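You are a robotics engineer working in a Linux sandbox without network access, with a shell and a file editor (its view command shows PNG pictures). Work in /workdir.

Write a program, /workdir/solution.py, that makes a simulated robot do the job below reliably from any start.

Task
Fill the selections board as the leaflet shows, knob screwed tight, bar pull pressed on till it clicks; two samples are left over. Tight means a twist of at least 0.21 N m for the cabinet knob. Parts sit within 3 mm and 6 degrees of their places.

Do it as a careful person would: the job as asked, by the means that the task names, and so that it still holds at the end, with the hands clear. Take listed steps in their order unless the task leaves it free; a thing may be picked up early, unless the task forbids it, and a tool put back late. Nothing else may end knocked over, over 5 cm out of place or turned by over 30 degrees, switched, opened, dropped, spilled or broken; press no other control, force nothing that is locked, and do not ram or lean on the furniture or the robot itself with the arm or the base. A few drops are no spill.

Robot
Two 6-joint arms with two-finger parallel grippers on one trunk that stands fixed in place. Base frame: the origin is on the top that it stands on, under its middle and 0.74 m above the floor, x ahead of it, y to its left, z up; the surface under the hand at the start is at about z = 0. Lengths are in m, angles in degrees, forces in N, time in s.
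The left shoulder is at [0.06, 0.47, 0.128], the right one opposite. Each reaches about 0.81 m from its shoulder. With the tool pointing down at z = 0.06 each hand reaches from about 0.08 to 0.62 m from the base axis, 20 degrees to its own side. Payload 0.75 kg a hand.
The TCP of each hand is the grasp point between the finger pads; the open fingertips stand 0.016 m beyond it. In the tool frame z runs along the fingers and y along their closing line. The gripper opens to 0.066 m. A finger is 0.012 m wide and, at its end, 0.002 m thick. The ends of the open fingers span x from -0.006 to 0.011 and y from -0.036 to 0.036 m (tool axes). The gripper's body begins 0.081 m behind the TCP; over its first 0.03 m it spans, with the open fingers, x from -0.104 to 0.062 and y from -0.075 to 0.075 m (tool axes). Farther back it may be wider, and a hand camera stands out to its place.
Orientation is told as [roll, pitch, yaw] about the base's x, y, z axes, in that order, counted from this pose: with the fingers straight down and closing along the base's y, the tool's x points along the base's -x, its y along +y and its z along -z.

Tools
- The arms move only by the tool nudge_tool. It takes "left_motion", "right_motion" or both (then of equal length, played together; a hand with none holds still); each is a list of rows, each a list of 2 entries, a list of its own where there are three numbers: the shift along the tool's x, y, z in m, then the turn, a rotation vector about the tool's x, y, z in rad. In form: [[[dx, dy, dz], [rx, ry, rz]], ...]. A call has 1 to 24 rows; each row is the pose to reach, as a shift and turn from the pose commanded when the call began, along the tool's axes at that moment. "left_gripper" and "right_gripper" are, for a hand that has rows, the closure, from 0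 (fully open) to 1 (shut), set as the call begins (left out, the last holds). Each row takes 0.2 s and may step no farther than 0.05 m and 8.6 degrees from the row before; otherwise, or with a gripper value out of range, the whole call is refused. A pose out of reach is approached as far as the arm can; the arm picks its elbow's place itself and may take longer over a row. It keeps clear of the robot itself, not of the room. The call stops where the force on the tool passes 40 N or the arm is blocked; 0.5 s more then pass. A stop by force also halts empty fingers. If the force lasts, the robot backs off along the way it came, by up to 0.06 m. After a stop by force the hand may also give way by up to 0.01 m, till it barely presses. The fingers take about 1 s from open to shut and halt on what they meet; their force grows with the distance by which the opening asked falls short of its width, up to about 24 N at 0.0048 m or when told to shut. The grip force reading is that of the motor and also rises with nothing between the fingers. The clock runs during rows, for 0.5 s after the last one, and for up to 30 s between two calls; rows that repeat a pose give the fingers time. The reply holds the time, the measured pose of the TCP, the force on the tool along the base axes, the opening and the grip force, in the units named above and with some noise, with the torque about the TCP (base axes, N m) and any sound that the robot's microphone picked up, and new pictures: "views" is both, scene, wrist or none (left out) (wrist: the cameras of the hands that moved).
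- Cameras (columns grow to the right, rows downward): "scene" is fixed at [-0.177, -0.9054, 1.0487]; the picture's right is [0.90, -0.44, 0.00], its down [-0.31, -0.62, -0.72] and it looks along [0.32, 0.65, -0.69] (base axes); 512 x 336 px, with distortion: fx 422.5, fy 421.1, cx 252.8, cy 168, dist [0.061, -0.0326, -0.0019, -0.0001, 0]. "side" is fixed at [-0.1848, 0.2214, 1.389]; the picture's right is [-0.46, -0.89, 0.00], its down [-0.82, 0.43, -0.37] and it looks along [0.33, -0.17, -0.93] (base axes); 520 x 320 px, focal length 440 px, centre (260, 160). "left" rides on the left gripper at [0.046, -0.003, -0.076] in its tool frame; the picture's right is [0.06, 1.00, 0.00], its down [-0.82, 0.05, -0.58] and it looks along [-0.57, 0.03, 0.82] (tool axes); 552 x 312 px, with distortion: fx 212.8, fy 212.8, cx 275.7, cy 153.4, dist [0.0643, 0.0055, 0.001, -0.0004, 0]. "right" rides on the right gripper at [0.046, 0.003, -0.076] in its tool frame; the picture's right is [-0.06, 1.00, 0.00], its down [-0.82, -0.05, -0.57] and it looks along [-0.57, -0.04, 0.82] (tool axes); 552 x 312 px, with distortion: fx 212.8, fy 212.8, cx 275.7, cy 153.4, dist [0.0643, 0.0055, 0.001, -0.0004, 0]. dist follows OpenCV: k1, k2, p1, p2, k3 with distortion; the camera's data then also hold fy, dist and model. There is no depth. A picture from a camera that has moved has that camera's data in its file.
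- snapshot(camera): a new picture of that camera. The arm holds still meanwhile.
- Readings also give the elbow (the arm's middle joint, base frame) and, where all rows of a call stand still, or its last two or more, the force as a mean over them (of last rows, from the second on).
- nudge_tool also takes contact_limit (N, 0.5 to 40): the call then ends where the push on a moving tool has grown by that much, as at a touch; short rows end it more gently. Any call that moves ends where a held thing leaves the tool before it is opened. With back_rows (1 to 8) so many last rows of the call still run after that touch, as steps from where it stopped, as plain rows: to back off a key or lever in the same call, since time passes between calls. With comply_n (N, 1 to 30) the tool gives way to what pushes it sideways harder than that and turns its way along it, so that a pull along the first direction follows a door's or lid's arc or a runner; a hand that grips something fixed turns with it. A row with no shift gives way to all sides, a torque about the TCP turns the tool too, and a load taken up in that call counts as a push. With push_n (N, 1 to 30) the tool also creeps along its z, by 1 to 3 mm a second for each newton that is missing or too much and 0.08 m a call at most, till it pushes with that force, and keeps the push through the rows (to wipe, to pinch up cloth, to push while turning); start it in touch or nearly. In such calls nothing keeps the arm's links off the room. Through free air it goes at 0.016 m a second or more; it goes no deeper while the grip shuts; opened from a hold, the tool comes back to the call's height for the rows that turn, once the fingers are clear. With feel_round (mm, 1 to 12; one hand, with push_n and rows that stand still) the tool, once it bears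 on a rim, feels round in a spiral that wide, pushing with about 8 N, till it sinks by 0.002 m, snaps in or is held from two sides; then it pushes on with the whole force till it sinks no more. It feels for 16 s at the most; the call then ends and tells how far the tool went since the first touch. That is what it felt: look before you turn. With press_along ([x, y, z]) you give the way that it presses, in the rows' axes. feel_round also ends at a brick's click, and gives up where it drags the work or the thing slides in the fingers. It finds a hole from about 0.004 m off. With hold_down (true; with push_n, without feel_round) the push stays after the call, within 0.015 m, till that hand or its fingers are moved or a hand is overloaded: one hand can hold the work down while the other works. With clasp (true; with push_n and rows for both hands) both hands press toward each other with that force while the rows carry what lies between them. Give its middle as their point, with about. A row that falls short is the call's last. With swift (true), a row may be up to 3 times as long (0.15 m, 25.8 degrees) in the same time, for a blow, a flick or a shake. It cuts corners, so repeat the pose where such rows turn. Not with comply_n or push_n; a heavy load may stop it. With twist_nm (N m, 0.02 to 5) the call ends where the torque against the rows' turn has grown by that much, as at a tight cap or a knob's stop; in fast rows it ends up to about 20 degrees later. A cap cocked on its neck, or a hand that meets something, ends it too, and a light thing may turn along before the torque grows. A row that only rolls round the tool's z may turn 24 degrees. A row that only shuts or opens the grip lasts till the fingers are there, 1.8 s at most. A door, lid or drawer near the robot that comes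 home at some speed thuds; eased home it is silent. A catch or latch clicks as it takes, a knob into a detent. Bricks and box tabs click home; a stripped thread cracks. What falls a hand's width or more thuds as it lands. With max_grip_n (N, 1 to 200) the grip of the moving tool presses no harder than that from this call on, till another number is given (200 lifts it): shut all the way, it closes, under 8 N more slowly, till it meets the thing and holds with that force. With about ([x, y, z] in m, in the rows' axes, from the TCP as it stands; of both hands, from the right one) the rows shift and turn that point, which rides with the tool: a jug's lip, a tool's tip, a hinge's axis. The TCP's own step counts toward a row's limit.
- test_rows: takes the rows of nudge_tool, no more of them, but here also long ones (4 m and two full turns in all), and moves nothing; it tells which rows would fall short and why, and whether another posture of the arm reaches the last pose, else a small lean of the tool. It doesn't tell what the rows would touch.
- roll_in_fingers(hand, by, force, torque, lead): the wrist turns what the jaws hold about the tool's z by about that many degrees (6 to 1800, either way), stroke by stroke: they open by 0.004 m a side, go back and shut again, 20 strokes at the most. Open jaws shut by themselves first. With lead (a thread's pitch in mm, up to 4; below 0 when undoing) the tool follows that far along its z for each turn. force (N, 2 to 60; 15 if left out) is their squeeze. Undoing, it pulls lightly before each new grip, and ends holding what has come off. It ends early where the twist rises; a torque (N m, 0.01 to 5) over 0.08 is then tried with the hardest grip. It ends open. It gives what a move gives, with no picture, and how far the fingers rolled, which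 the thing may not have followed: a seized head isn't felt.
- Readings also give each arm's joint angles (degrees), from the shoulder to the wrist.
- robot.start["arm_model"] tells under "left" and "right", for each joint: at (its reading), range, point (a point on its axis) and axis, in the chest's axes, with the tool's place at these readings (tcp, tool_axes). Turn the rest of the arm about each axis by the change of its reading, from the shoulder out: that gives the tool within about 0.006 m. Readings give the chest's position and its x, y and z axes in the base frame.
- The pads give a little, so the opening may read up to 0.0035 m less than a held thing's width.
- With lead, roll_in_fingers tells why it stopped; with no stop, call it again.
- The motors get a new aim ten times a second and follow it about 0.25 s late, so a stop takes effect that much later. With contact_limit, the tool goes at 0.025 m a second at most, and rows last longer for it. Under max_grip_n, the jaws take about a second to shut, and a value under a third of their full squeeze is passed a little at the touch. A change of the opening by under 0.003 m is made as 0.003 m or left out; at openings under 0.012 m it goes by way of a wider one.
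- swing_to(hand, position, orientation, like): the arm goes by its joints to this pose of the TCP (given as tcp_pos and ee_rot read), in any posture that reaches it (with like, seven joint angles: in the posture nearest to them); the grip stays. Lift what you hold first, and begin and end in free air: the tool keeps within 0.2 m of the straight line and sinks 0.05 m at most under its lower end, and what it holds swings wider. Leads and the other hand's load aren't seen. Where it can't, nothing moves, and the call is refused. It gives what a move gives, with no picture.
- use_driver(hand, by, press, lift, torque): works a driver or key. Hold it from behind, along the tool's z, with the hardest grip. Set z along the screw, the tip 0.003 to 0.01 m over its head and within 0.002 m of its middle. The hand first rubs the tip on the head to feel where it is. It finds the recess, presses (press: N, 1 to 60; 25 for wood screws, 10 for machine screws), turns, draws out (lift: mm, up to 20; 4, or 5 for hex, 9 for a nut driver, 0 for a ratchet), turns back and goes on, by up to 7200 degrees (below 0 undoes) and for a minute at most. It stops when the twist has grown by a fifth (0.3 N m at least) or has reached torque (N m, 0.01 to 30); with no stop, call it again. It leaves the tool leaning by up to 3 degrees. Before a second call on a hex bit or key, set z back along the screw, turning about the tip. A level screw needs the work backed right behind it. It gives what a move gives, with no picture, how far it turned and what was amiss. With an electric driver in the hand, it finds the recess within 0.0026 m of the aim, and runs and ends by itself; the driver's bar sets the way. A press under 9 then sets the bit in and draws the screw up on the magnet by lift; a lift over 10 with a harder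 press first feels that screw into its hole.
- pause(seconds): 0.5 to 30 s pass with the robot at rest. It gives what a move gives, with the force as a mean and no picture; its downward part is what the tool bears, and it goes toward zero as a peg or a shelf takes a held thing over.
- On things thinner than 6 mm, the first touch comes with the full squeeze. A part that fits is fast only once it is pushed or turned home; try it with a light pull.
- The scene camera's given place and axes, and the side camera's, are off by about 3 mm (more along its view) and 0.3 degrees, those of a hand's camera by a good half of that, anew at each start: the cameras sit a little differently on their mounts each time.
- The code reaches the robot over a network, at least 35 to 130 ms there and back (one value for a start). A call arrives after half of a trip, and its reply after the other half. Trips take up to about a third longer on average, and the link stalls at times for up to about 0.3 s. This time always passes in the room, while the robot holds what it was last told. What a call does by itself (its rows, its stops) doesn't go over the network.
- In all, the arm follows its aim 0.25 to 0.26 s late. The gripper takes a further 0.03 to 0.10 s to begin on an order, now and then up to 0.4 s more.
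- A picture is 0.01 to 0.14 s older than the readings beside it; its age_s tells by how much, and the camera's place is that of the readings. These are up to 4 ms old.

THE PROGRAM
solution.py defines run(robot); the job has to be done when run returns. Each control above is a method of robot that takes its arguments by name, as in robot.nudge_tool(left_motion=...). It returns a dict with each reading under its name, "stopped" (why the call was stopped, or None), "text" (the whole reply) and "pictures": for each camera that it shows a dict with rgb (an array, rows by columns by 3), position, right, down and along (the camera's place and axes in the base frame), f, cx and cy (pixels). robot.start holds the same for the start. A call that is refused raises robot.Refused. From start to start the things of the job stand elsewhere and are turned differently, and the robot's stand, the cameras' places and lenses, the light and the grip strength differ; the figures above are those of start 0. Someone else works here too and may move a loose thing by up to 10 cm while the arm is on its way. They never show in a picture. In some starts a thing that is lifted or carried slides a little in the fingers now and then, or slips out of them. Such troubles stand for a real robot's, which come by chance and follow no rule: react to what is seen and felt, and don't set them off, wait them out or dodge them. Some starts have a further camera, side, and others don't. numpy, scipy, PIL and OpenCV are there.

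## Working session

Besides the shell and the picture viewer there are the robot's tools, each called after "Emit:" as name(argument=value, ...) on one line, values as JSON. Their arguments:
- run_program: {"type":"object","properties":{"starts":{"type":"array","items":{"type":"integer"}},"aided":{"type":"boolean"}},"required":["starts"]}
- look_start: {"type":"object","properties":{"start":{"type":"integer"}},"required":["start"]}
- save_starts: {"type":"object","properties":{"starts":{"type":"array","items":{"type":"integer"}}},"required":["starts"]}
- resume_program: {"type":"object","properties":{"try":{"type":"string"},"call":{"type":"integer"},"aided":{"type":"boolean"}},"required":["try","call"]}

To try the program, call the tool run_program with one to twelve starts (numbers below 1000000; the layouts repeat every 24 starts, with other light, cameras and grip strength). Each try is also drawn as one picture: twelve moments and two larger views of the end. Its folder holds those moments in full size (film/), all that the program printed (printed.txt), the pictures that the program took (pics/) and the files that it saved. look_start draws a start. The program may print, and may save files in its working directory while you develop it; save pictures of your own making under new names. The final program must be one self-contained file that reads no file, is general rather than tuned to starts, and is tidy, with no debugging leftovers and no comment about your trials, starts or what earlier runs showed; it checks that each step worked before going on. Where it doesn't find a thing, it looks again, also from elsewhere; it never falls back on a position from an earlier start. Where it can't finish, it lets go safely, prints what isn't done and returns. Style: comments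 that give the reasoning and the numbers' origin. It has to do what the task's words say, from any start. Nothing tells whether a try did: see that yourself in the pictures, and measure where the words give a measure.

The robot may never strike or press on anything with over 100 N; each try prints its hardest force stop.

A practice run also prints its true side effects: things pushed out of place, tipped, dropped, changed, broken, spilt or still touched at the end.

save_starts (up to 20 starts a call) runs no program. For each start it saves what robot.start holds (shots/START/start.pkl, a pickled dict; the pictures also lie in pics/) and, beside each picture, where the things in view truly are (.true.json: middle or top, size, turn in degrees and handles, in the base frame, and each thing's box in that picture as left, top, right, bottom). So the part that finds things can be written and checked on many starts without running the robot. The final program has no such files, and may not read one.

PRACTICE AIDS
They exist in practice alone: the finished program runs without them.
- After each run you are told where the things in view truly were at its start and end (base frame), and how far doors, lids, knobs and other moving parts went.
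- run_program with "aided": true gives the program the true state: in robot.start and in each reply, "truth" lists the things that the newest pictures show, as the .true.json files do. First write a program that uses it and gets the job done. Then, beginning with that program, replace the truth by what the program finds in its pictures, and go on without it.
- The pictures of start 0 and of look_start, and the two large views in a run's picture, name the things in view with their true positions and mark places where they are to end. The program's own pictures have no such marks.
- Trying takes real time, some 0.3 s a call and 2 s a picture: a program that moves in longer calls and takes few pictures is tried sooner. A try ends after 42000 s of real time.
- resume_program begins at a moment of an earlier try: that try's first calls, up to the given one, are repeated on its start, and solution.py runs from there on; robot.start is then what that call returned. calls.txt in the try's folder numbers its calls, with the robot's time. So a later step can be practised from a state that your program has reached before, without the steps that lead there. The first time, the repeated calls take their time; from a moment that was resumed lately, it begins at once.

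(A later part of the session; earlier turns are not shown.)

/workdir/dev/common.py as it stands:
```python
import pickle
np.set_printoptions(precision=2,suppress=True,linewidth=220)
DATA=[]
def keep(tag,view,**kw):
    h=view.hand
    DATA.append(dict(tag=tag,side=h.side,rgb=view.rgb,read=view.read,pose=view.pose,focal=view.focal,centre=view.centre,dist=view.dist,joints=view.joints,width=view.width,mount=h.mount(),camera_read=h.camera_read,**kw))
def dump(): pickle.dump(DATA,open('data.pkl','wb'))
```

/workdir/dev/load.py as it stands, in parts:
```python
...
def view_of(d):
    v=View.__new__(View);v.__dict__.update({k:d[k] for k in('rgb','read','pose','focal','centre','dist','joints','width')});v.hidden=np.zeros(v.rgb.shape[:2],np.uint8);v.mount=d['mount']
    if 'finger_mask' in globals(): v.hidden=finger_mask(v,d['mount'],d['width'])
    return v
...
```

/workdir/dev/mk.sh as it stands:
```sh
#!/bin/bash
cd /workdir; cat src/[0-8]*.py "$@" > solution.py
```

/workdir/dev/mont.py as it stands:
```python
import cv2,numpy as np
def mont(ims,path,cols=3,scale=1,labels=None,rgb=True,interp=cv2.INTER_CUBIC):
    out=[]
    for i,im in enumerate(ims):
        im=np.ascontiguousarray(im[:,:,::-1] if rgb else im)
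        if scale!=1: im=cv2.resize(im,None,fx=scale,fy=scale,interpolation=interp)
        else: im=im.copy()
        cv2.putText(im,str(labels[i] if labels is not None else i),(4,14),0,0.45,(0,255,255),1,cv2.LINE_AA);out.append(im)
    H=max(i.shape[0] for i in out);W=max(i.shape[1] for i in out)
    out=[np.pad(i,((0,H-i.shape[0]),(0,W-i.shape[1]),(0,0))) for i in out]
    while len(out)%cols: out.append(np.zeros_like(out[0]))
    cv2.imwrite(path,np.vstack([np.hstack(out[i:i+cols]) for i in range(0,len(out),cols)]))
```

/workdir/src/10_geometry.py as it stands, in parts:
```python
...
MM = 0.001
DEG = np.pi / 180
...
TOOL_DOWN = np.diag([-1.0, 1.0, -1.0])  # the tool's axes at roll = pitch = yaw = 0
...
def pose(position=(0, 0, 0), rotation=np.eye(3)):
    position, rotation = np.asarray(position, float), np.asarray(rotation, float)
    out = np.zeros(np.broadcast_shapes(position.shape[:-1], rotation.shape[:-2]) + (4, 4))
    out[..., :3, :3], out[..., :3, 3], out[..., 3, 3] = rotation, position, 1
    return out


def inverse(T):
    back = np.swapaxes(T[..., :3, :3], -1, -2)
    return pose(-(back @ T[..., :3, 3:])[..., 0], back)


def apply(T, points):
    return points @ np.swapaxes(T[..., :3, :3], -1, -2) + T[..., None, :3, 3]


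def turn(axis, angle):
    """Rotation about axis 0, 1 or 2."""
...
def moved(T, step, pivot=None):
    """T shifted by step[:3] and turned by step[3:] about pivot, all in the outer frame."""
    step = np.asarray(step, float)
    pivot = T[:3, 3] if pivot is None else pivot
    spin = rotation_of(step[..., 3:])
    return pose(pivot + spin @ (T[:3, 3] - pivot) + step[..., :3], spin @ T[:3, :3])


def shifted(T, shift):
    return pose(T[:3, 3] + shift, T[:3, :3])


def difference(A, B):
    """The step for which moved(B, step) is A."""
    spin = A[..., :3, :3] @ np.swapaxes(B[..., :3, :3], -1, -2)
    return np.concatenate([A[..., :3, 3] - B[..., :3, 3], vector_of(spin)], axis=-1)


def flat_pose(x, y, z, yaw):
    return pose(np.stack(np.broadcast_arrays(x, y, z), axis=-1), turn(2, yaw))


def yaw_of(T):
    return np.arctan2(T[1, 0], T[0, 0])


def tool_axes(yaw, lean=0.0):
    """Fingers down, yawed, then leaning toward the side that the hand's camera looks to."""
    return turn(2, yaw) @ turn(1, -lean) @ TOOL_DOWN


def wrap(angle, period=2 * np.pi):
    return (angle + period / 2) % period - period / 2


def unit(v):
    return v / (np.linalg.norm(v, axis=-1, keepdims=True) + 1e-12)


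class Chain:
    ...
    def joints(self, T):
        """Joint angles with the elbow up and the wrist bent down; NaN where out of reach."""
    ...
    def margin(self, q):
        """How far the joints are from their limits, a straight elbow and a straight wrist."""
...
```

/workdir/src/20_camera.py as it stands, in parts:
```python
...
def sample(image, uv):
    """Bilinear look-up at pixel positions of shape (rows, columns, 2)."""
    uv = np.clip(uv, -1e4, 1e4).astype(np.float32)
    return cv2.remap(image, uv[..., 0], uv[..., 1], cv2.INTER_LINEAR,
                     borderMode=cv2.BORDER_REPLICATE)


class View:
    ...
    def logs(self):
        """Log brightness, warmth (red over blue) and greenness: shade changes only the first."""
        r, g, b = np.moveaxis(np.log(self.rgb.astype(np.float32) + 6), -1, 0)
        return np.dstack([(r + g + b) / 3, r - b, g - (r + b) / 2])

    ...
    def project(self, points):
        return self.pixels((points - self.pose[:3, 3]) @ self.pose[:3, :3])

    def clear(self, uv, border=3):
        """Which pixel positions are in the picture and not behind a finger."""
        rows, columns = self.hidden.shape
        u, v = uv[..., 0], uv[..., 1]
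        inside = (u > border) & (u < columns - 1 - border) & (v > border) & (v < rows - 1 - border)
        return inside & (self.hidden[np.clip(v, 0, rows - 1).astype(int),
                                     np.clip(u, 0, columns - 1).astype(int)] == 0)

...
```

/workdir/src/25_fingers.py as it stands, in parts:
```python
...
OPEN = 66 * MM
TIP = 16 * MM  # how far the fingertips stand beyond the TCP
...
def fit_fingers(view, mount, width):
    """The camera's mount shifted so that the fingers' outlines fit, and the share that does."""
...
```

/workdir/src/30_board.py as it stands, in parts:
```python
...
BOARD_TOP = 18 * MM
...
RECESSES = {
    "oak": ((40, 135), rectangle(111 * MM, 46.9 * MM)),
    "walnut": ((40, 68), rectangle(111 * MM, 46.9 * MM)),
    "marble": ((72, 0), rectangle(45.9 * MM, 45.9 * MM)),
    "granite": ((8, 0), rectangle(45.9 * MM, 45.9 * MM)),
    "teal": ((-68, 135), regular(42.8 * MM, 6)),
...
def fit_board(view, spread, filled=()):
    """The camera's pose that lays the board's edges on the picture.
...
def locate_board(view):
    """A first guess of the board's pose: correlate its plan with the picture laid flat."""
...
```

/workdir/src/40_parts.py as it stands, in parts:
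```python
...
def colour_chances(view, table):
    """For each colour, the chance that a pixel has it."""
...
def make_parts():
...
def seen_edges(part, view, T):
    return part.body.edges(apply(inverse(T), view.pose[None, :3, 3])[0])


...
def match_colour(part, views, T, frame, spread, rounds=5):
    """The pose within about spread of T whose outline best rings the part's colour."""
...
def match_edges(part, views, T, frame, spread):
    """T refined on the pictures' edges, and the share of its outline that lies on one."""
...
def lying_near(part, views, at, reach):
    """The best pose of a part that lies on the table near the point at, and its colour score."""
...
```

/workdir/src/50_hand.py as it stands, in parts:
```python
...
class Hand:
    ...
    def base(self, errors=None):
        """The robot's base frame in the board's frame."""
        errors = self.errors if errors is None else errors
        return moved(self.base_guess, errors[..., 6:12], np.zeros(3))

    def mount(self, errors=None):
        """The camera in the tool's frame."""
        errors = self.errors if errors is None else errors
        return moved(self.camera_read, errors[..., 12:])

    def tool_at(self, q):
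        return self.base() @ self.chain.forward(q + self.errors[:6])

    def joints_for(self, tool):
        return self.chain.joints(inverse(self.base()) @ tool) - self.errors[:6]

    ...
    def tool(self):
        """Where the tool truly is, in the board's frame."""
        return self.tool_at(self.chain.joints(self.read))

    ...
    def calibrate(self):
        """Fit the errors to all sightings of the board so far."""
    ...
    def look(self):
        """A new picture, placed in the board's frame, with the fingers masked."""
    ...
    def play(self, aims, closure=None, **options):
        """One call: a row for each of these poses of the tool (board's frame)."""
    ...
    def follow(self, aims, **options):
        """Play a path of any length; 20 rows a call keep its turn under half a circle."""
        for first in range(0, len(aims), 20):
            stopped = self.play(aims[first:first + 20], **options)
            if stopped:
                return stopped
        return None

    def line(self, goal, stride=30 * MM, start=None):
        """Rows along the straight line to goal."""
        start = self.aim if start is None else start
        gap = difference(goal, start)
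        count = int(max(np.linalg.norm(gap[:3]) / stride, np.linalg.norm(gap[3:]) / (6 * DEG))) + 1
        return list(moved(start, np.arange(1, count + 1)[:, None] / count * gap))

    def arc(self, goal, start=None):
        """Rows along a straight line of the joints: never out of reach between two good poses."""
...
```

```bash
cd /workdir && cat > dev/x0.py <<'E'
class Trouble(Exception): pass
TRUTH={}
def short(n): return {'knob backplate':'backplate','cabinet knob':'knob','bar pull':'pull','selections board':'board','selections leaflet':'leaflet'}.get(n,n.split()[0])
class Rb:
    def __init__(s,robot): s.r=robot;s.start=robot.start;s.take(robot.start)
    def take(s,r):
        for t in r.get('truth') or []: TRUTH[short(t['name'])]=t
        return r
    def __getattr__(s,n): return lambda **k:s.take(getattr(s.r,n)(**k))
def looking(hand,at,yaw,lean,roll,dist,row=55):
    R=turn(2,yaw*DEG)@turn(0,roll*DEG)@tool_axes(0,lean*DEG)
    m=hand.mount();sight=R@m[:3,:3]@unit(np.array([0,(row-153.4)/212.8,1]))
    return pose(np.array(at)-sight*dist-R@m[:3,3],R)
def ok(hand,T): return hand.chain.margin(hand.joints_for(T))>4*DEG
def table_of(V):
    g=np.mgrid[-0.16:0.16:0.01,-0.35:0.35:0.01].reshape(2,-1).T;g=g[(abs(g)>[0.125,0.19]).any(1)];P=np.c_[g,0*g[:,0]];o=[]
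    for v in V:
        uv=v.project(P);ok=v.clear(uv)&(unit(v.pose[:3,3]-P)[:,2]>0.6)
        if ok.any(): o.append(sample(v.logs(),uv[ok][None])[0])
    return np.median(np.concatenate(o),0)
def see(h,tag='',**kw):
    v=h.look();tab=h.table
    v.chances=colour_chances(v,tab)
    r,g,b=np.moveaxis(v.rgb.astype(np.float32)/np.float32(np.exp(tab[0])),-1,0)
    v.opponents=np.dstack([(r+g+b)/3,1.5*(r-b),2*g-r-b]);keep(tag,v,table=tab,tool=h.tool,**kw);return v
def park(h):
    sg=1 if h.side=='left' else -1
    h.follow(h.arc(h.base()@pose([0.34,sg*0.42,0.25],TOOL_DOWN)))
def setup(robot,sides):
    robot=Rb(robot);H={s:Hand(robot,s) for s in('left','right')}
    for h in H.values(): park(h)
    for s in sides:
        h=H[s];sg=1 if s=='left' else -1
        h.follow(h.arc(pose([0.22,sg*0.10,0.24],tool_axes(-sg*25*DEG))))
        v=h.look();b=locate_board(v);h.base_guess=inverse(b);v.pose=h.base_guess@v.pose;V=[]
        def sight(v,spread):
            f=fit_board(v,spread);V.append(v)
            m,sh=fit_fingers(v,h.camera_read,h.width)
            if sh>0.6: h.finger_shifts.append((m-h.camera_read)[:3,3])
            if f and f[2]>0.6: h.sightings.append((v.joints,f[0],f[1]));h.calibrate()
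        sight(v,(0.012,2.5*DEG))
        for at,yaw,lean,roll,dist in (((-20,40),-70,15,0,0.26),((-40,30),-30,5,12,0.22),((-50,60),10,15,0,0.22),((0,80),-110,5,-10,0.22),((-40,60),-70,25,15,0.19),((-40,90),-45,-5,-12,0.19),((20,60),-90,0,10,0.2)):
            T=looking(h,[at[0]*MM,sg*at[1]*MM,BOARD_TOP],sg*yaw,lean,sg*roll,dist)
            if not ok(h,T): continue
            h.follow(h.arc(T));sight(h.look(),(0.006,1.5*DEG) if len(h.sightings)<4 else (0.002,0.5*DEG))
        for v in V: v.pose=h.tool_at(v.joints)@h.mount()
        h.table=table_of(V);park(h)
    global B
    B=np.array(TRUTH['board']['centre'])*[1,1,0]
    return robot,H
def true_pose(part):
    t=TRUTH[part.name];c=np.array(t['centre'])-B
    return flat_pose(c[0],c[1],0,(t['yaw']+90+(90 if part.name=='pull' else 0))*DEG)@part.rest
def tell(name):
    t=TRUTH[name];return f"{((np.array(t['centre'])-B)*1000).round()} y{t['yaw']} t{t['tilt']}"
def mmd(d): return np.r_[d[:3]*1000,d[3:]/DEG].round(1)
def travel(h,T,z=0.11):
    up=lambda T:pose([T[0,3],T[1,3],max(z,T[2,3])],T[:3,:3])
    a=up(h.aim);return h.follow(h.line(a)+h.arc(up(T),a)+h.line(T,start=up(T)))
def settle(h,goal,tol=1.0*MM,n=3):
    for k in range(n):
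        d=difference(goal,h.tool)
        if np.linalg.norm(d[:3])<tol and np.linalg.norm(d[3:])<0.6*DEG: break
        h.play([moved(h.aim,d)]*2)
    return difference(h.tool,goal)
def closure(w): return 1-w/OPEN
def grip_pose(T,part,yaw,lean=0,depth=9*MM):
    R=tool_axes(yaw,lean);c=T[:3,3]+T[:3,2]*(part.height-depth)
    return pose(c-R@[3.8*MM,0,TIP],R)
def refit(h,part,T,tag):
    v=see(h,tag,name=part.name);fr=pose((T@inverse(part.rest))[:3,3])
    T,sc=lying_near(part,[v],fr[:3,3],0.009);T,sh=match_edges(part,[v],T,fr,np.array([5*MM,5*MM,2*MM,0,0,0.2 if part.period else 0]))
    DATA[-1]['fit']=T;return T,sc,sh
def inhand(h,part,G,tag='held'):
    v=see(h,tag,name=part.name);tool=v.pose@inverse(h.mount());fr=tool@pose([3.8*MM,0,12*MM])
    T,sc=match_colour(part,[v],tool@G,fr,np.array([2*MM,1*MM,2*MM,0,3*DEG,0]))
    T,sh=match_edges(part,[v],T,fr,np.array([3*MM,1*MM,3*MM,0.5*DEG,3*DEG,0.7*DEG if part.period else 0]))
    DATA[-1]['fit']=T;return inverse(tool)@T,sc,sh
def pick(h,part,want,T=None,depth=9*MM,lean=0):
    T=true_pose(part) if T is None else T
    def G(T):
        yaw=want+wrap(yaw_of(T)+(np.pi/2 if part.period==60*DEG else 0)-want,part.period) if part.period else want
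        return grip_pose(T,part,yaw,lean,depth)
    h.play([h.aim],closure=0)
    travel(h,shifted(G(T),[0,0,0.05]));T,sc,sh=refit(h,part,T,'hover')
    h.follow(h.line(shifted(G(T),[0,0,0.015])));settle(h,shifted(G(T),[0,0,0.015]));T2,sc,sh=refit(h,part,T,'low')
    g=G(T2);h.play([moved(h.aim,difference(g,h.tool))]*2);e=settle(h,g,n=2)
    h.play([h.aim]*6,closure=1);G0=inverse(h.tool)@T2
    h.follow(h.line(shifted(h.aim,[0,0,0.05])))
    G1,sc2,sh2=inhand(h,part,G0)
    print(part.name,'pick',mmd(difference(T2,T))[:3],e.__mul__(1000)[:3].round(1),'w',h.width,h.reply[h.side+'_gripper_force'],'held',mmd(difference(G1,G0)),round(sc2,2),round(sh2,2))
    return G1
def seat_pose(name,z): return flat_pose(RECESSES[name][0][0]*MM,RECESSES[name][0][1]*MM,z,0)
def sym(part,G,h,yaw):
    # relabel the part's frame so that its seat needs the tool near this yaw
    cur=yaw_of(inverse(G)@pose((0,0,0),TOOL_DOWN));d=yaw-cur
    if part.period: d=np.round(d/part.period)*part.period
    return G@pose((0,0,0),turn(2,-d))
E
cat > dev/x1.py <<'E'
def run(robot):
    robot,H=setup(robot,['left']);P=make_parts();h=H['left']
    try:
      for name,yaw in(('oak',0),('walnut',0),('marble',-90),('granite',-90)):
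        p=P[name];G=pick(h,p,-20*DEG if 'a' in name[:2] and name!='marble' else -60*DEG);G=sym(p,G,h,yaw*DEG)
        goal=lambda z:seat_pose(name,z)@inverse(G)
        travel(h,goal(0.032));G,sc,sh=inhand(h,p,G,'over')
        h.follow(h.line(goal(0.022)));e=settle(h,goal(0.022),0.6*MM,4)
        rel=lambda:mmd(difference(h.tool@G,seat_pose(name,0)))
        print('above',rel(),h.force)
        h.play([h.aim]*2,push_n=10,feel_round=4);print(rel(),h.force,h.reply['time_s'],[l for l in h.reply['text'].split('\n') if not l.startswith(('left','right','chest','time'))])
        G2,sc,sh=inhand(h,p,G,'in');print('in',mmd(difference(h.tool@G2,seat_pose(name,0))),tell(name))
        h.play([h.aim]*3,closure=closure(0.055));h.follow(h.line(shifted(h.tool,[0,0,0.05])));see(h,'after',name=name);print(tell(name))
    finally: dump()
E
dev/mk.sh dev/common.py dev/x0.py dev/x1.py
```

```text
(no output)
```

Emit:
run_program(starts=[15], aided=true)

```text
start 15: the program ran to its end; ended at 187 s after 116 calls; force stops 1, the hardest at 71 N; side effects: none; picture: runs/010_start15/film.png
truly, at the start (base frame, m): oak flooring sample middle [0.264, 0.475, 0.01], turned 63.0 degrees; walnut flooring sample middle [0.313, 0.284, 0.01], turned -89.0 degrees; marble counter sample middle [0.068, 0.239, 0.01], turned 19.0 degrees; granite counter sample middle [0.182, 0.307, 0.01], turned -65.0 degrees; teal hexagon tile middle [0.012, -0.155, 0.009], turned -51.0 degrees; orange hexagon tile middle [0.324, -0.187, 0.009], turned 100.0 degrees; green paint puck middle [0.417, -0.383, 0.009], turned -27.0 degrees; blue paint puck middle [0.074, -0.077, 0.009], turned 100.0 degrees; yellow paint puck middle [0.296, -0.258, 0.009], turned 62.0 degrees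; knob backplate middle [0.264, -0.368, 0.005], turned -151.0 degrees; cabinet knob middle [0.477, -0.23, 0.015], turned -109.0 degrees; bar pull middle [0.19, -0.394, 0.007], turned -22.0 degrees; selections board middle [0.255, 0.04, 0.023], turned -90.0 degrees; selections leaflet middle [0.554, 0.039, 0.133], turned -90.0 degrees; pink paint puck middle [0.172, -0.26, 0.009], turned -90.0 degrees; ash flooring sample middle [0.31, 0.35, 0.01], turned -90.0 degrees
truly, at the end (base frame, m): oak flooring sample middle [0.295, 0.175, 0.022], turned 90.0 degrees; walnut flooring sample middle [0.295, 0.105, 0.025], turned -90.0 degrees; marble counter sample middle [0.326, 0.04, 0.022], turned 0.0 degrees; granite counter sample middle [0.262, 0.04, 0.022], turned -90.0 degrees; teal hexagon tile middle [0.012, -0.155, 0.009], turned -51.0 degrees; orange hexagon tile middle [0.324, -0.187, 0.009], turned 100.0 degrees; green paint puck middle [0.417, -0.383, 0.009], turned -27.0 degrees; blue paint puck middle [0.074, -0.077, 0.009], turned 100.0 degrees; yellow paint puck middle [0.296, -0.258, 0.009], turned 62.0 degrees; knob backplate middle [0.264, -0.368, 0.005], turned -151.0 degrees; cabinet knob middle [0.477, -0.23, 0.015], turned -109.0 degrees; bar pull middle [0.19, -0.394, 0.007], turned -22.0 degrees; selections board middle [0.255, 0.04, 0.023], turned -90.0 degrees; selections leaflet middle [0.554, 0.039, 0.133], turned -90.0 degrees; pink paint puck middle [0.172, -0.26, 0.009], turned -90.0 degrees; ash flooring sample middle [0.31, 0.35, 0.01], turned -90.0 degrees
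oak pick [ 0.6 -0.3 -0. ] [ 0.4  0.1 -0.5] w 0.045 32.8 held [-0.1  0.3 -0.2  0.1  0.3 -0.2] 0.95 1.0
above [-0.6  0.  19.9  0.1  0.1 -0.1] [ 6.4 -6.7 -0.7]
[ 0.8 -0.3  9.6 -0.4 -0.3 -0.4] [-5.4  7.6  8.1] 72.3 ['the left tool went since the first touch: [-0.0002, 0.0, -0.0014]']
in [ 0.  -0.2 11.1 -0.3 -0.2 -0.3] [ 40. 135.  22.] y90.0 t0
[ 40. 135.  22.] y90.0 t0
walnut pick [ 0.5 -0.   0.2] [-0.1  1.  -1.2] w 0.045 33.2 held [-0.7  0.3 -0.  -0.   0.3 -0. ] 0.92 1.0
above [-4.1  1.9 17.6  0.7  0.7 -0.7] [ 3.6 -6.8 -5.6]
[ 0.3 -4.  14.8 -1.7 -1.1  0.4] [ 9.4 -7.4  9.7] 115.2 ['the left tool went since the first touch: [0.0008, -0.0007, -0.0017]']
in [-0.  -4.  15.9 -2.   0.2  0.1] [40. 64. 27.] y-90.0 t3
[40. 65. 25.] y-90.0 t8
marble pick [ 0.1 -0.  -0.3] [-0.3  0.7  0.2] w 0.0442 33.2 held [-0.1  0.1  0.1 -0.1 -0.9 -0.2] 0.56 1.0
above [-1.2  2.3 20.1  0.7  0.2 -0. ] [-4.8  6.7 -4.6]
[-0.6 -0.2 11.  -0.7 -1.4 -0.3] [ 5.6 -8.8  5.5] 150.6 ['the left tool went since the first touch: [-0.0029, 0.002, -0.0058]', 'stops so far: 1, the hardest at 71 N', 'stopped in row 2 (left hand): it sank and bears again, or is held from two sides; the commanded pose is now the measured one']
in [-0.6 -0.5 11.  -1.3 -1.4 -0.1] [71.  0. 23.] y0.0 t1
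[71.  0. 22.] y0.0 t0
granite pick [ 0.1 -0.1  0.2] [0.1 0.2 0.4] w 0.0442 32.8 held [-0.2  0.1 -0.   0.   2.4 -0.2] 0.93 1.0
above [ 0.7  0.8 21.   0.3  0.1  0.1] [-4.4  9.2 -1.8]
[-0.8 -0.5 10.7  0.1 -0.6  0.2] [ 2.1 -4.1  3.5] 184.0 ['the left tool went since the first touch: [-0.0034, 0.0012, -0.0075]', 'stops so far: 1, the hardest at 71 N', 'stopped in row 2 (left hand): it sank and bears again, or is held from two sides; the commanded pose is now the measured one']
in [-0.2  0.6 11.5  3.4 -0.5 -0.1] [ 7.  0. 22.] y-90.0 t0
[ 7.  0. 22.] y-90.0 t0
```

```bash
cd /workdir && sed -n '40,120p' runs/010_start15/calls.txt | cut -c1-170 | grep -n -i "stop" ; sed -n '72,100p' runs/010_start15/calls.txt | cut -c1-150; cat > tmp/s.py <<'E'
exec(open('/workdir/dev/load.py').read())
D=pickle.load(open(sys.argv[1]+'/data.pkl','rb'));P=make_parts();ims=[];lab=[]
for d in D:
    if d['tag'] not in sys.argv[2].split(','): continue
    if len(sys.argv)>3 and d.get('name') not in sys.argv[3].split(','): continue
    v=view_of(d);im=np.clip(v.rgb*1.2,0,255).astype(np.uint8)[:220,116:436];im=cv2.resize(im,None,fx=1.25,fy=1.25,interpolation=cv2.INTER_CUBIC)
    if 'fit' in d:
        e=seen_edges(P[d['name']],v,d['fit']);uv=v.project(apply(d['fit'],e.points))
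        for p,l,k in zip((uv-[116,0]+0.5)*1.25-0.5,e.labels,v.clear(uv)):
            if k: cv2.circle(im,tuple(int(x) for x in np.round(p*16)),10,(255,0,0) if l else (0,255,0),-1,cv2.LINE_AA,4)
    ims.append(im);lab.append(d['tag']+' '+d.get('name',''))
mont(ims[:20],'tmp/a.png',4,1,lab)
E
python3 tmp/s.py runs/010_start15 low,held,over,in
```

```text
72 122.3 s nudge_tool
73 122.4 s snapshot
74 123.8 s nudge_tool
75 124.8 s nudge_tool
76 125.9 s nudge_tool
77 126.0 s snapshot
78 127.2 s nudge_tool
79 128.2 s nudge_tool
80 130.5 s nudge_tool
81 131.5 s nudge_tool
82 131.7 s snapshot
83 135.0 s nudge_tool
84 135.2 s snapshot
85 136.1 s nudge_tool
86 137.2 s nudge_tool
87 138.2 s nudge_tool
88 139.3 s nudge_tool
89 140.3 s nudge_tool
90 150.6 s nudge_tool
91 150.8 s snapshot
92 152.3 s nudge_tool
93 153.4 s nudge_tool
94 153.5 s snapshot
95 154.7 s nudge_tool
96 157.7 s nudge_tool
97 157.8 s snapshot
98 159.0 s nudge_tool
99 160.1 s nudge_tool
100 160.2 s snapshot
```

View /workdir/tmp/a.png

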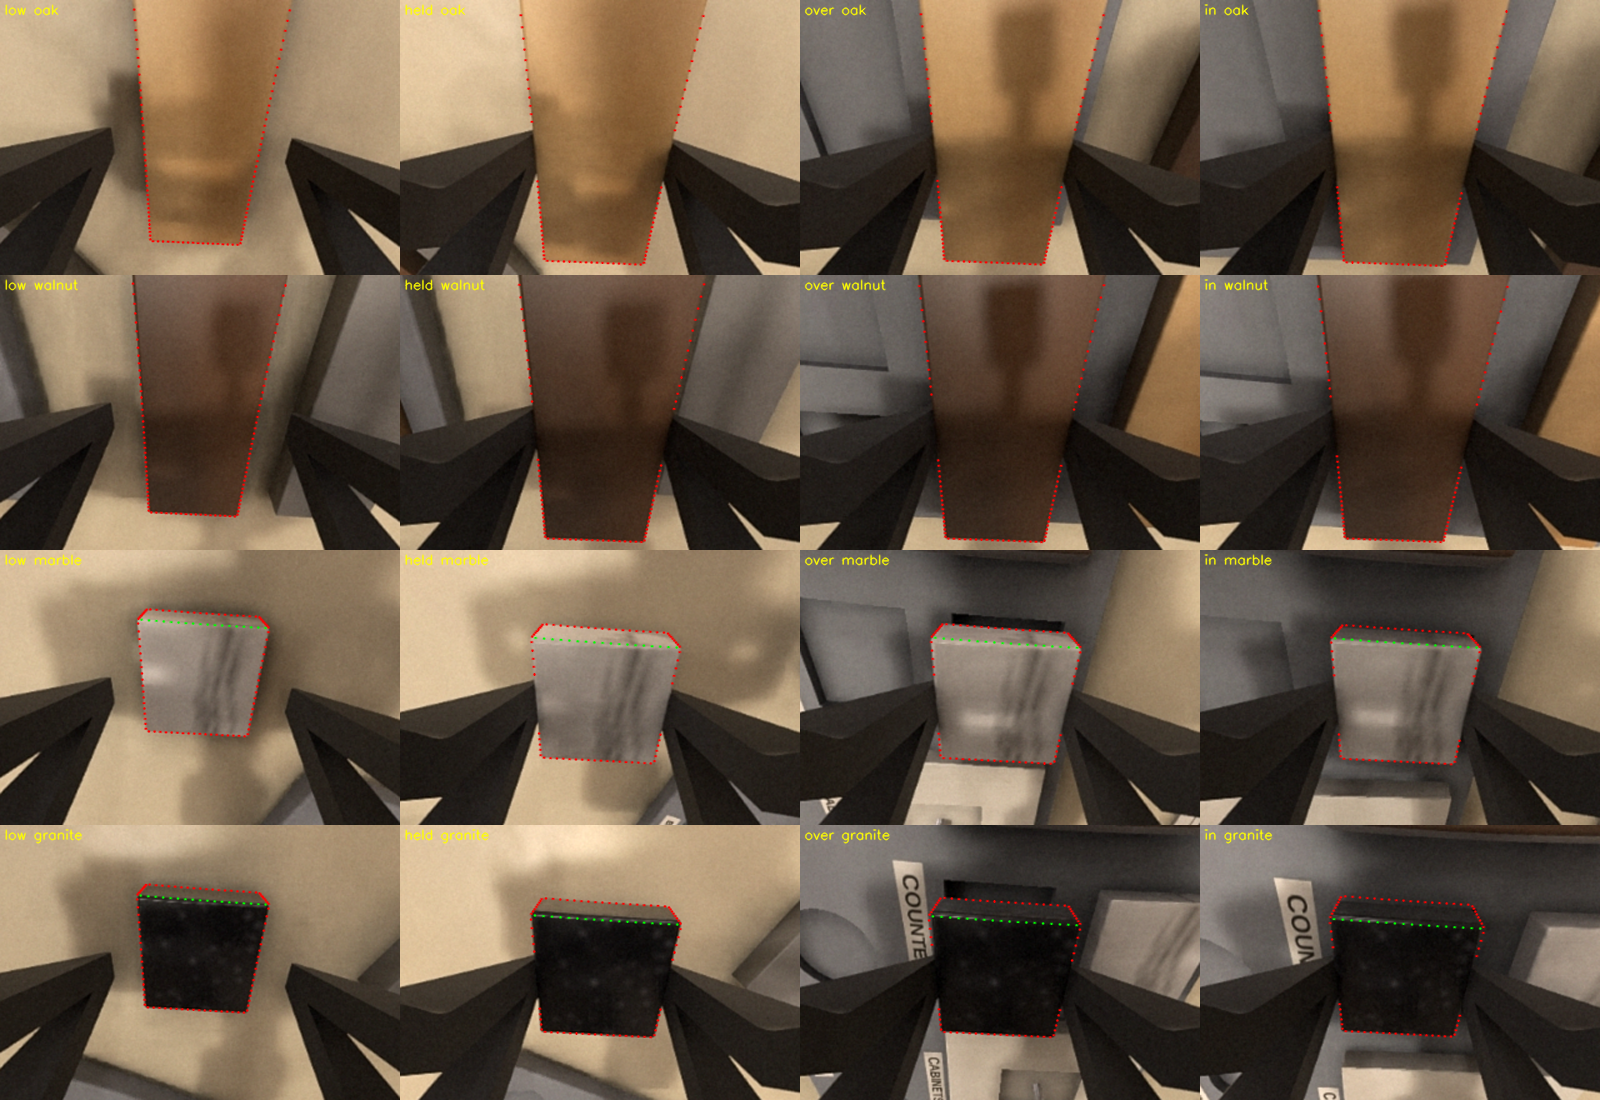

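```bash
cd /workdir && python3 - <<'E'
p='/workdir/dev/x0.py';s=open(p).read()
s=s.replace("    def __getattr__(s,n): return lambda **k:s.take(getattr(s.r,n)(**k))","""    def __getattr__(s,n):
        def call(**k):
            r=s.take(getattr(s.r,n)(**k));s.n+=1
            side='left' if 'left_motion' in k or k.get('hand')=='left' else 'right'
            extra=[l for l in r['text'].split('\\n') if not l.startswith(('left_','right_','chest','time','stops so far','picture')) and l]
            if n!='snapshot':
                print(s.n,r['time_s'],n[:5],side[0],len(k.get(side+'_motion',[])),{a:(round(b,3) if isinstance(b,float) else b) for a,b in k.items() if 'motion' not in a},r[side+'_tcp_pos'],r[side+'_ft_force'],r[side+'_width'],extra,file=s.f,flush=True)
            return r
        return call""").replace("s.start=robot.start;s.take(robot.start)","s.start=robot.start;s.take(robot.start);s.n=0;s.f=open('log.txt','w')")
open(p,'w').write(s)
p='/workdir/dev/x1.py';s=open(p).read()
s=s.replace("    finally: dump()","""      for at,yaw in(((40,100),0),((-68,100),-60)):
        g=pose([at[0]*MM,at[1]*MM,0.08],tool_axes(yaw*DEG));travel(h,g)
        qg=h.joints_for(g);dn=np.sign(h.joints_for(shifted(g,[0,0,-0.01]))-qg);dn[[0,3,5]]=1
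        for amp,rows in((2,1),(2,3),(3,6),(1.3,1)):
            c=np.zeros(6);E=[]
            for k in range(5):
                back=h.tool_at(qg+c-dn*amp*DEG)
                h.play([back]*3+list(h.tool_at(qg+c-dn*amp*DEG*np.linspace(1,0,rows+1)[1:,None]))+[h.tool_at(qg+c)])
                e=h.chain.joints(h.read)-qg;c-=e*(1 if k==0 else 0.7);E.append(mmd(difference(h.tool,g))[[0,1,2,5]])
            print(amp,rows,*E,(c/DEG).round(2))
    finally: dump()""")
s=s.replace("print(rel(),h.force,h.reply['time_s'],[l for l in h.reply['text'].split('\\n') if not l.startswith(('left','right','chest','time'))])","print(rel(),h.force)")
open(p,'w').write(s)
E
dev/mk.sh dev/common.py dev/x0.py dev/x1.py
```

```text
(no output)
```

Emit:
run_program(starts=[15], aided=true)

```text
start 15: the program crashed; ended at 237 s after 129 calls; force stops 2, the hardest at 70 N; side effects: none; picture: runs/011_start15/film.png
truly, at the start (base frame, m): oak flooring sample middle [0.264, 0.475, 0.01], turned 63.0 degrees; walnut flooring sample middle [0.313, 0.284, 0.01], turned -89.0 degrees; marble counter sample middle [0.068, 0.239, 0.01], turned 19.0 degrees; granite counter sample middle [0.182, 0.307, 0.01], turned -65.0 degrees; teal hexagon tile middle [0.012, -0.155, 0.009], turned -51.0 degrees; orange hexagon tile middle [0.324, -0.187, 0.009], turned 100.0 degrees; green paint puck middle [0.417, -0.383, 0.009], turned -27.0 degrees; blue paint puck middle [0.074, -0.077, 0.009], turned 100.0 degrees; yellow paint puck middle [0.296, -0.258, 0.009], turned 62.0 degrees; knob backplate middle [0.264, -0.368, 0.005], turned -151.0 degrees; cabinet knob middle [0.477, -0.23, 0.015], turned -109.0 degrees; bar pull middle [0.19, -0.394, 0.007], turned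 -22.0 degrees; selections board middle [0.255, 0.04, 0.023], turned -90.0 degrees; selections leaflet middle [0.554, 0.039, 0.133], turned -90.0 degrees; pink paint puck middle [0.172, -0.26, 0.009], turned -90.0 degrees; ash flooring sample middle [0.31, 0.35, 0.01], turned -90.0 degrees
truly, at the end (base frame, m): oak flooring sample middle [0.352, 0.456, 0.01], turned 64.0 degrees; walnut flooring sample middle [0.294, 0.104, 0.028], turned -87.0 degrees; marble counter sample middle [0.331, 0.035, 0.028], turned 0.0 degrees; granite counter sample middle [0.264, 0.038, 0.028], turned -89.0 degrees; teal hexagon tile middle [0.012, -0.155, 0.009], turned -51.0 degrees; orange hexagon tile middle [0.324, -0.187, 0.009], turned 100.0 degrees; green paint puck middle [0.417, -0.383, 0.009], turned -27.0 degrees; blue paint puck middle [0.074, -0.077, 0.009], turned 100.0 degrees; yellow paint puck middle [0.296, -0.258, 0.009], turned 62.0 degrees; knob backplate middle [0.264, -0.368, 0.005], turned -151.0 degrees; cabinet knob middle [0.477, -0.23, 0.015], turned -109.0 degrees; bar pull middle [0.19, -0.394, 0.007], turned -22.0 degrees; selections board middle [0.248, 0.044, 0.023], turned -88.0 degrees; ash flooring sample middle [0.31, 0.35, 0.01], turned -90.0 degrees; selections leaflet middle [0.554, 0.039, 0.133], turned -90.0 degrees; pink paint puck middle [0.172, -0.26, 0.009], turned -90.0 degrees
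oak pick [11.1 17.2  0.3] [-0.2 -0.3  0.5] w 0.0 25.6 held [ 0.4 -0.4 -1.2  0.  -2.5  0. ] 0.03 0.03
above [ 0.5 -0.  21.8 -0.  -0.3 -0. ] [1.3 0.2 4.5]
[-1.6 -0.8  2.7 -1.3 -1.2 -0.6] [ 1.7  3.1 10.4]
in [-1.6 -0.5  0.9 -1.3 -0.2 -0.1] [ 97. 416.  10.] y64.0 t0
[ 97. 416.  10.] y64.0 t0
walnut pick [-0.1  0.1  0.3] [ 0.6 -0.7 -0. ] w 0.045 32.9 held [-0.7 -0.3  0.   0.   0.  -0. ] 0.92 1.0
above [ 2.9  4.2 16.8  1.   0.   0.5] [ 0.8 -0.2 -2. ]
[ 0.9 -2.5 15.3 -1.  -1.6  1. ] [ 8.9 -4.4 12.1]
in [ 0.4 -2.5 17.2 -1.  -0.   1. ] [40. 66. 28.] y-89.0 t1
[39. 64. 28.] y-87.0 t0
marble pick [ 3.1 -0.1 -0.1] [-0.1  2.9 -1.7] w 0.0442 33.6 held [-0.3  0.7  0.2 -0.2 -1.5 -0.2] 0.55 0.99
above [ 0.1  1.3 21.1  0.3  0.   0.2] [ 1.9 -1.4 -7.4]
[ 5.6 -6.2 16.  -3.3 -2.3 -2.2] [  8.  -14.7   8. ]
in [ 5.4 -6.8 16.9 -3.4 -2.4 -2.6] [77. -6. 28.] y-3.0 t4
[76. -5. 28.] y0.0 t0
granite pick [0.2 0.  0.6] [ 0.6 -0.6 -0.1] w 0.0442 32.7 held [-0.2  0.3  0.2  0.   2.  -0.2] 0.94 1.0
above [ 0.8 -2.2 22.5 -0.2 -0.1  0. ] [ 2.7 -4.5  1. ]
[ 2.2 -3.  16.  -1.9 -0.9 -0.4] [0.8 0.8 9. ]
in [ 2.7 -8.5 19.7 -2.8 -0.7  0.1] [10. -2. 28.] y-90.0 t1
[ 9. -2. 28.] y-89.0 t0
2 1 [ -0.6  -1.  -15.3  -0.5] [-1.8  0.6  2.4 -0. ] [-0.6  1.3 -0.3 -0. ] [ 0.9  1.9  0.4 -0. ] [0.2 0.7 1.  0.2] [-0.14 -0.42 -2.1   0.28  2.87  0.18]
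2 3 [ -1.2   2.5 -13.9  -0.5] [-0.1 -1.4  0.3 -0.1] [-0.7  0.6  0.2  0.2] [-0.1  0.1 -0.3 -0. ] [-0.2  0.1 -0.4 -0. ] [-0.18 -0.66 -2.    0.24  2.69  0.21]
Traceback (most recent call last):
  File "solution.py", line 963, in run
    h.play([back]*3+list(h.tool_at(qg+c-dn*amp*DEG*np.linspace(1,0,rows+1)[1:,None]))+[h.tool_at(qg+c)])
    ~~~~~~^^^^^^^^^^^^^^^^^^^^^^^^^^^^^^^^^^^^^^^^^^^^^^^^^^^^^^^^^^^^^^^^^^^^^^^^^^^^^^^^^^^^^^^^^^^^^^
  File "solution.py", line 800, in play
    reply = self.robot.nudge_tool(**options)
  File "solution.py", line 847, in call
    r=s.take(getattr(s.r,n)(**k));s.n+=1
             ~~~~~~~~~~~~~~^^^^^
Refused: row 1 steps farther than a row can; nothing moved
```

```bash
cd /workdir && grep -B3 -A1 "stopped" runs/011_start15/log.txt | cut -c1-330
```

```text
65 123.2 nudge l 2 {} [0.2561, 0.0953, 0.0431] [6.1, -10.7, -4.3] 0.055 ["left joints allow a turn about the tool's z of: [240.0, -110.0]"]
67 124.5 nudge l 1 {'left_gripper': 0.0} [0.2559, 0.0957, 0.0433] [5.6, -10.4, -4.4] 0.066 ["left joints allow a turn about the tool's z of: [240.0, -110.0]"]
68 127.7 nudge l 13 {} [0.037, 0.2278, 0.0414] [0.9, -1.9, 4.7] 0.066 ["left joints allow a turn about the tool's z of: [200.0, -150.0]"]
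70 129.0 nudge l 2 {} [0.0372, 0.2275, 0.0378] [-1.2, 0.0, 0.5] 0.066 ["left joints allow a turn about the tool's z of: [200.0, -150.0]", 'stopped in row 2 (left hand): the force on the tool passed its limit at 70 N (the readings are from after the stop); the commanded pose is now the measured one']
71 130.1 nudge l 2 {} [0.0617, 0.232, 0.0407] [-0.5, -7.1, -4.2] 0.066 ["left joints allow a turn about the tool's z of: [190.0, -160.0]"]
--
91 168.8 nudge l 1 {} [0.3241, 0.0438, 0.0403] [2.0, -4.1, -5.8] 0.0553 ["left joints allow a turn about the tool's z of: [130.0, -210.0]"]
93 170.1 nudge l 1 {'left_gripper': 0.0} [0.3238, 0.044, 0.041] [0.1, -0.4, -5.5] 0.066 ["left joints allow a turn about the tool's z of: [130.0, -210.0]"]
94 173.3 nudge l 12 {} [0.1849, 0.306, 0.0481] [0.2, -0.5, 4.2] 0.066 ["left joints allow a turn about the tool's z of: [150.0, -190.0]"]
96 175.0 nudge l 2 {} [0.1863, 0.3055, 0.0175] [-3.3, 1.5, 4.5] 0.0657 ["left joints allow a turn about the tool's z of: [160.0, -190.0]", 'stopped in row 2 (left hand): the force on the tool passed its limit at 49 N (the readings are from after the stop); the commanded pose is now the measured one']
97 176.0 nudge l 2 {} [0.1776, 0.3026, 0.0361] [0.2, -1.3, -6.8] 0.066 ["left joints allow a turn about the tool's z of: [160.0, -180.0]"]
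```

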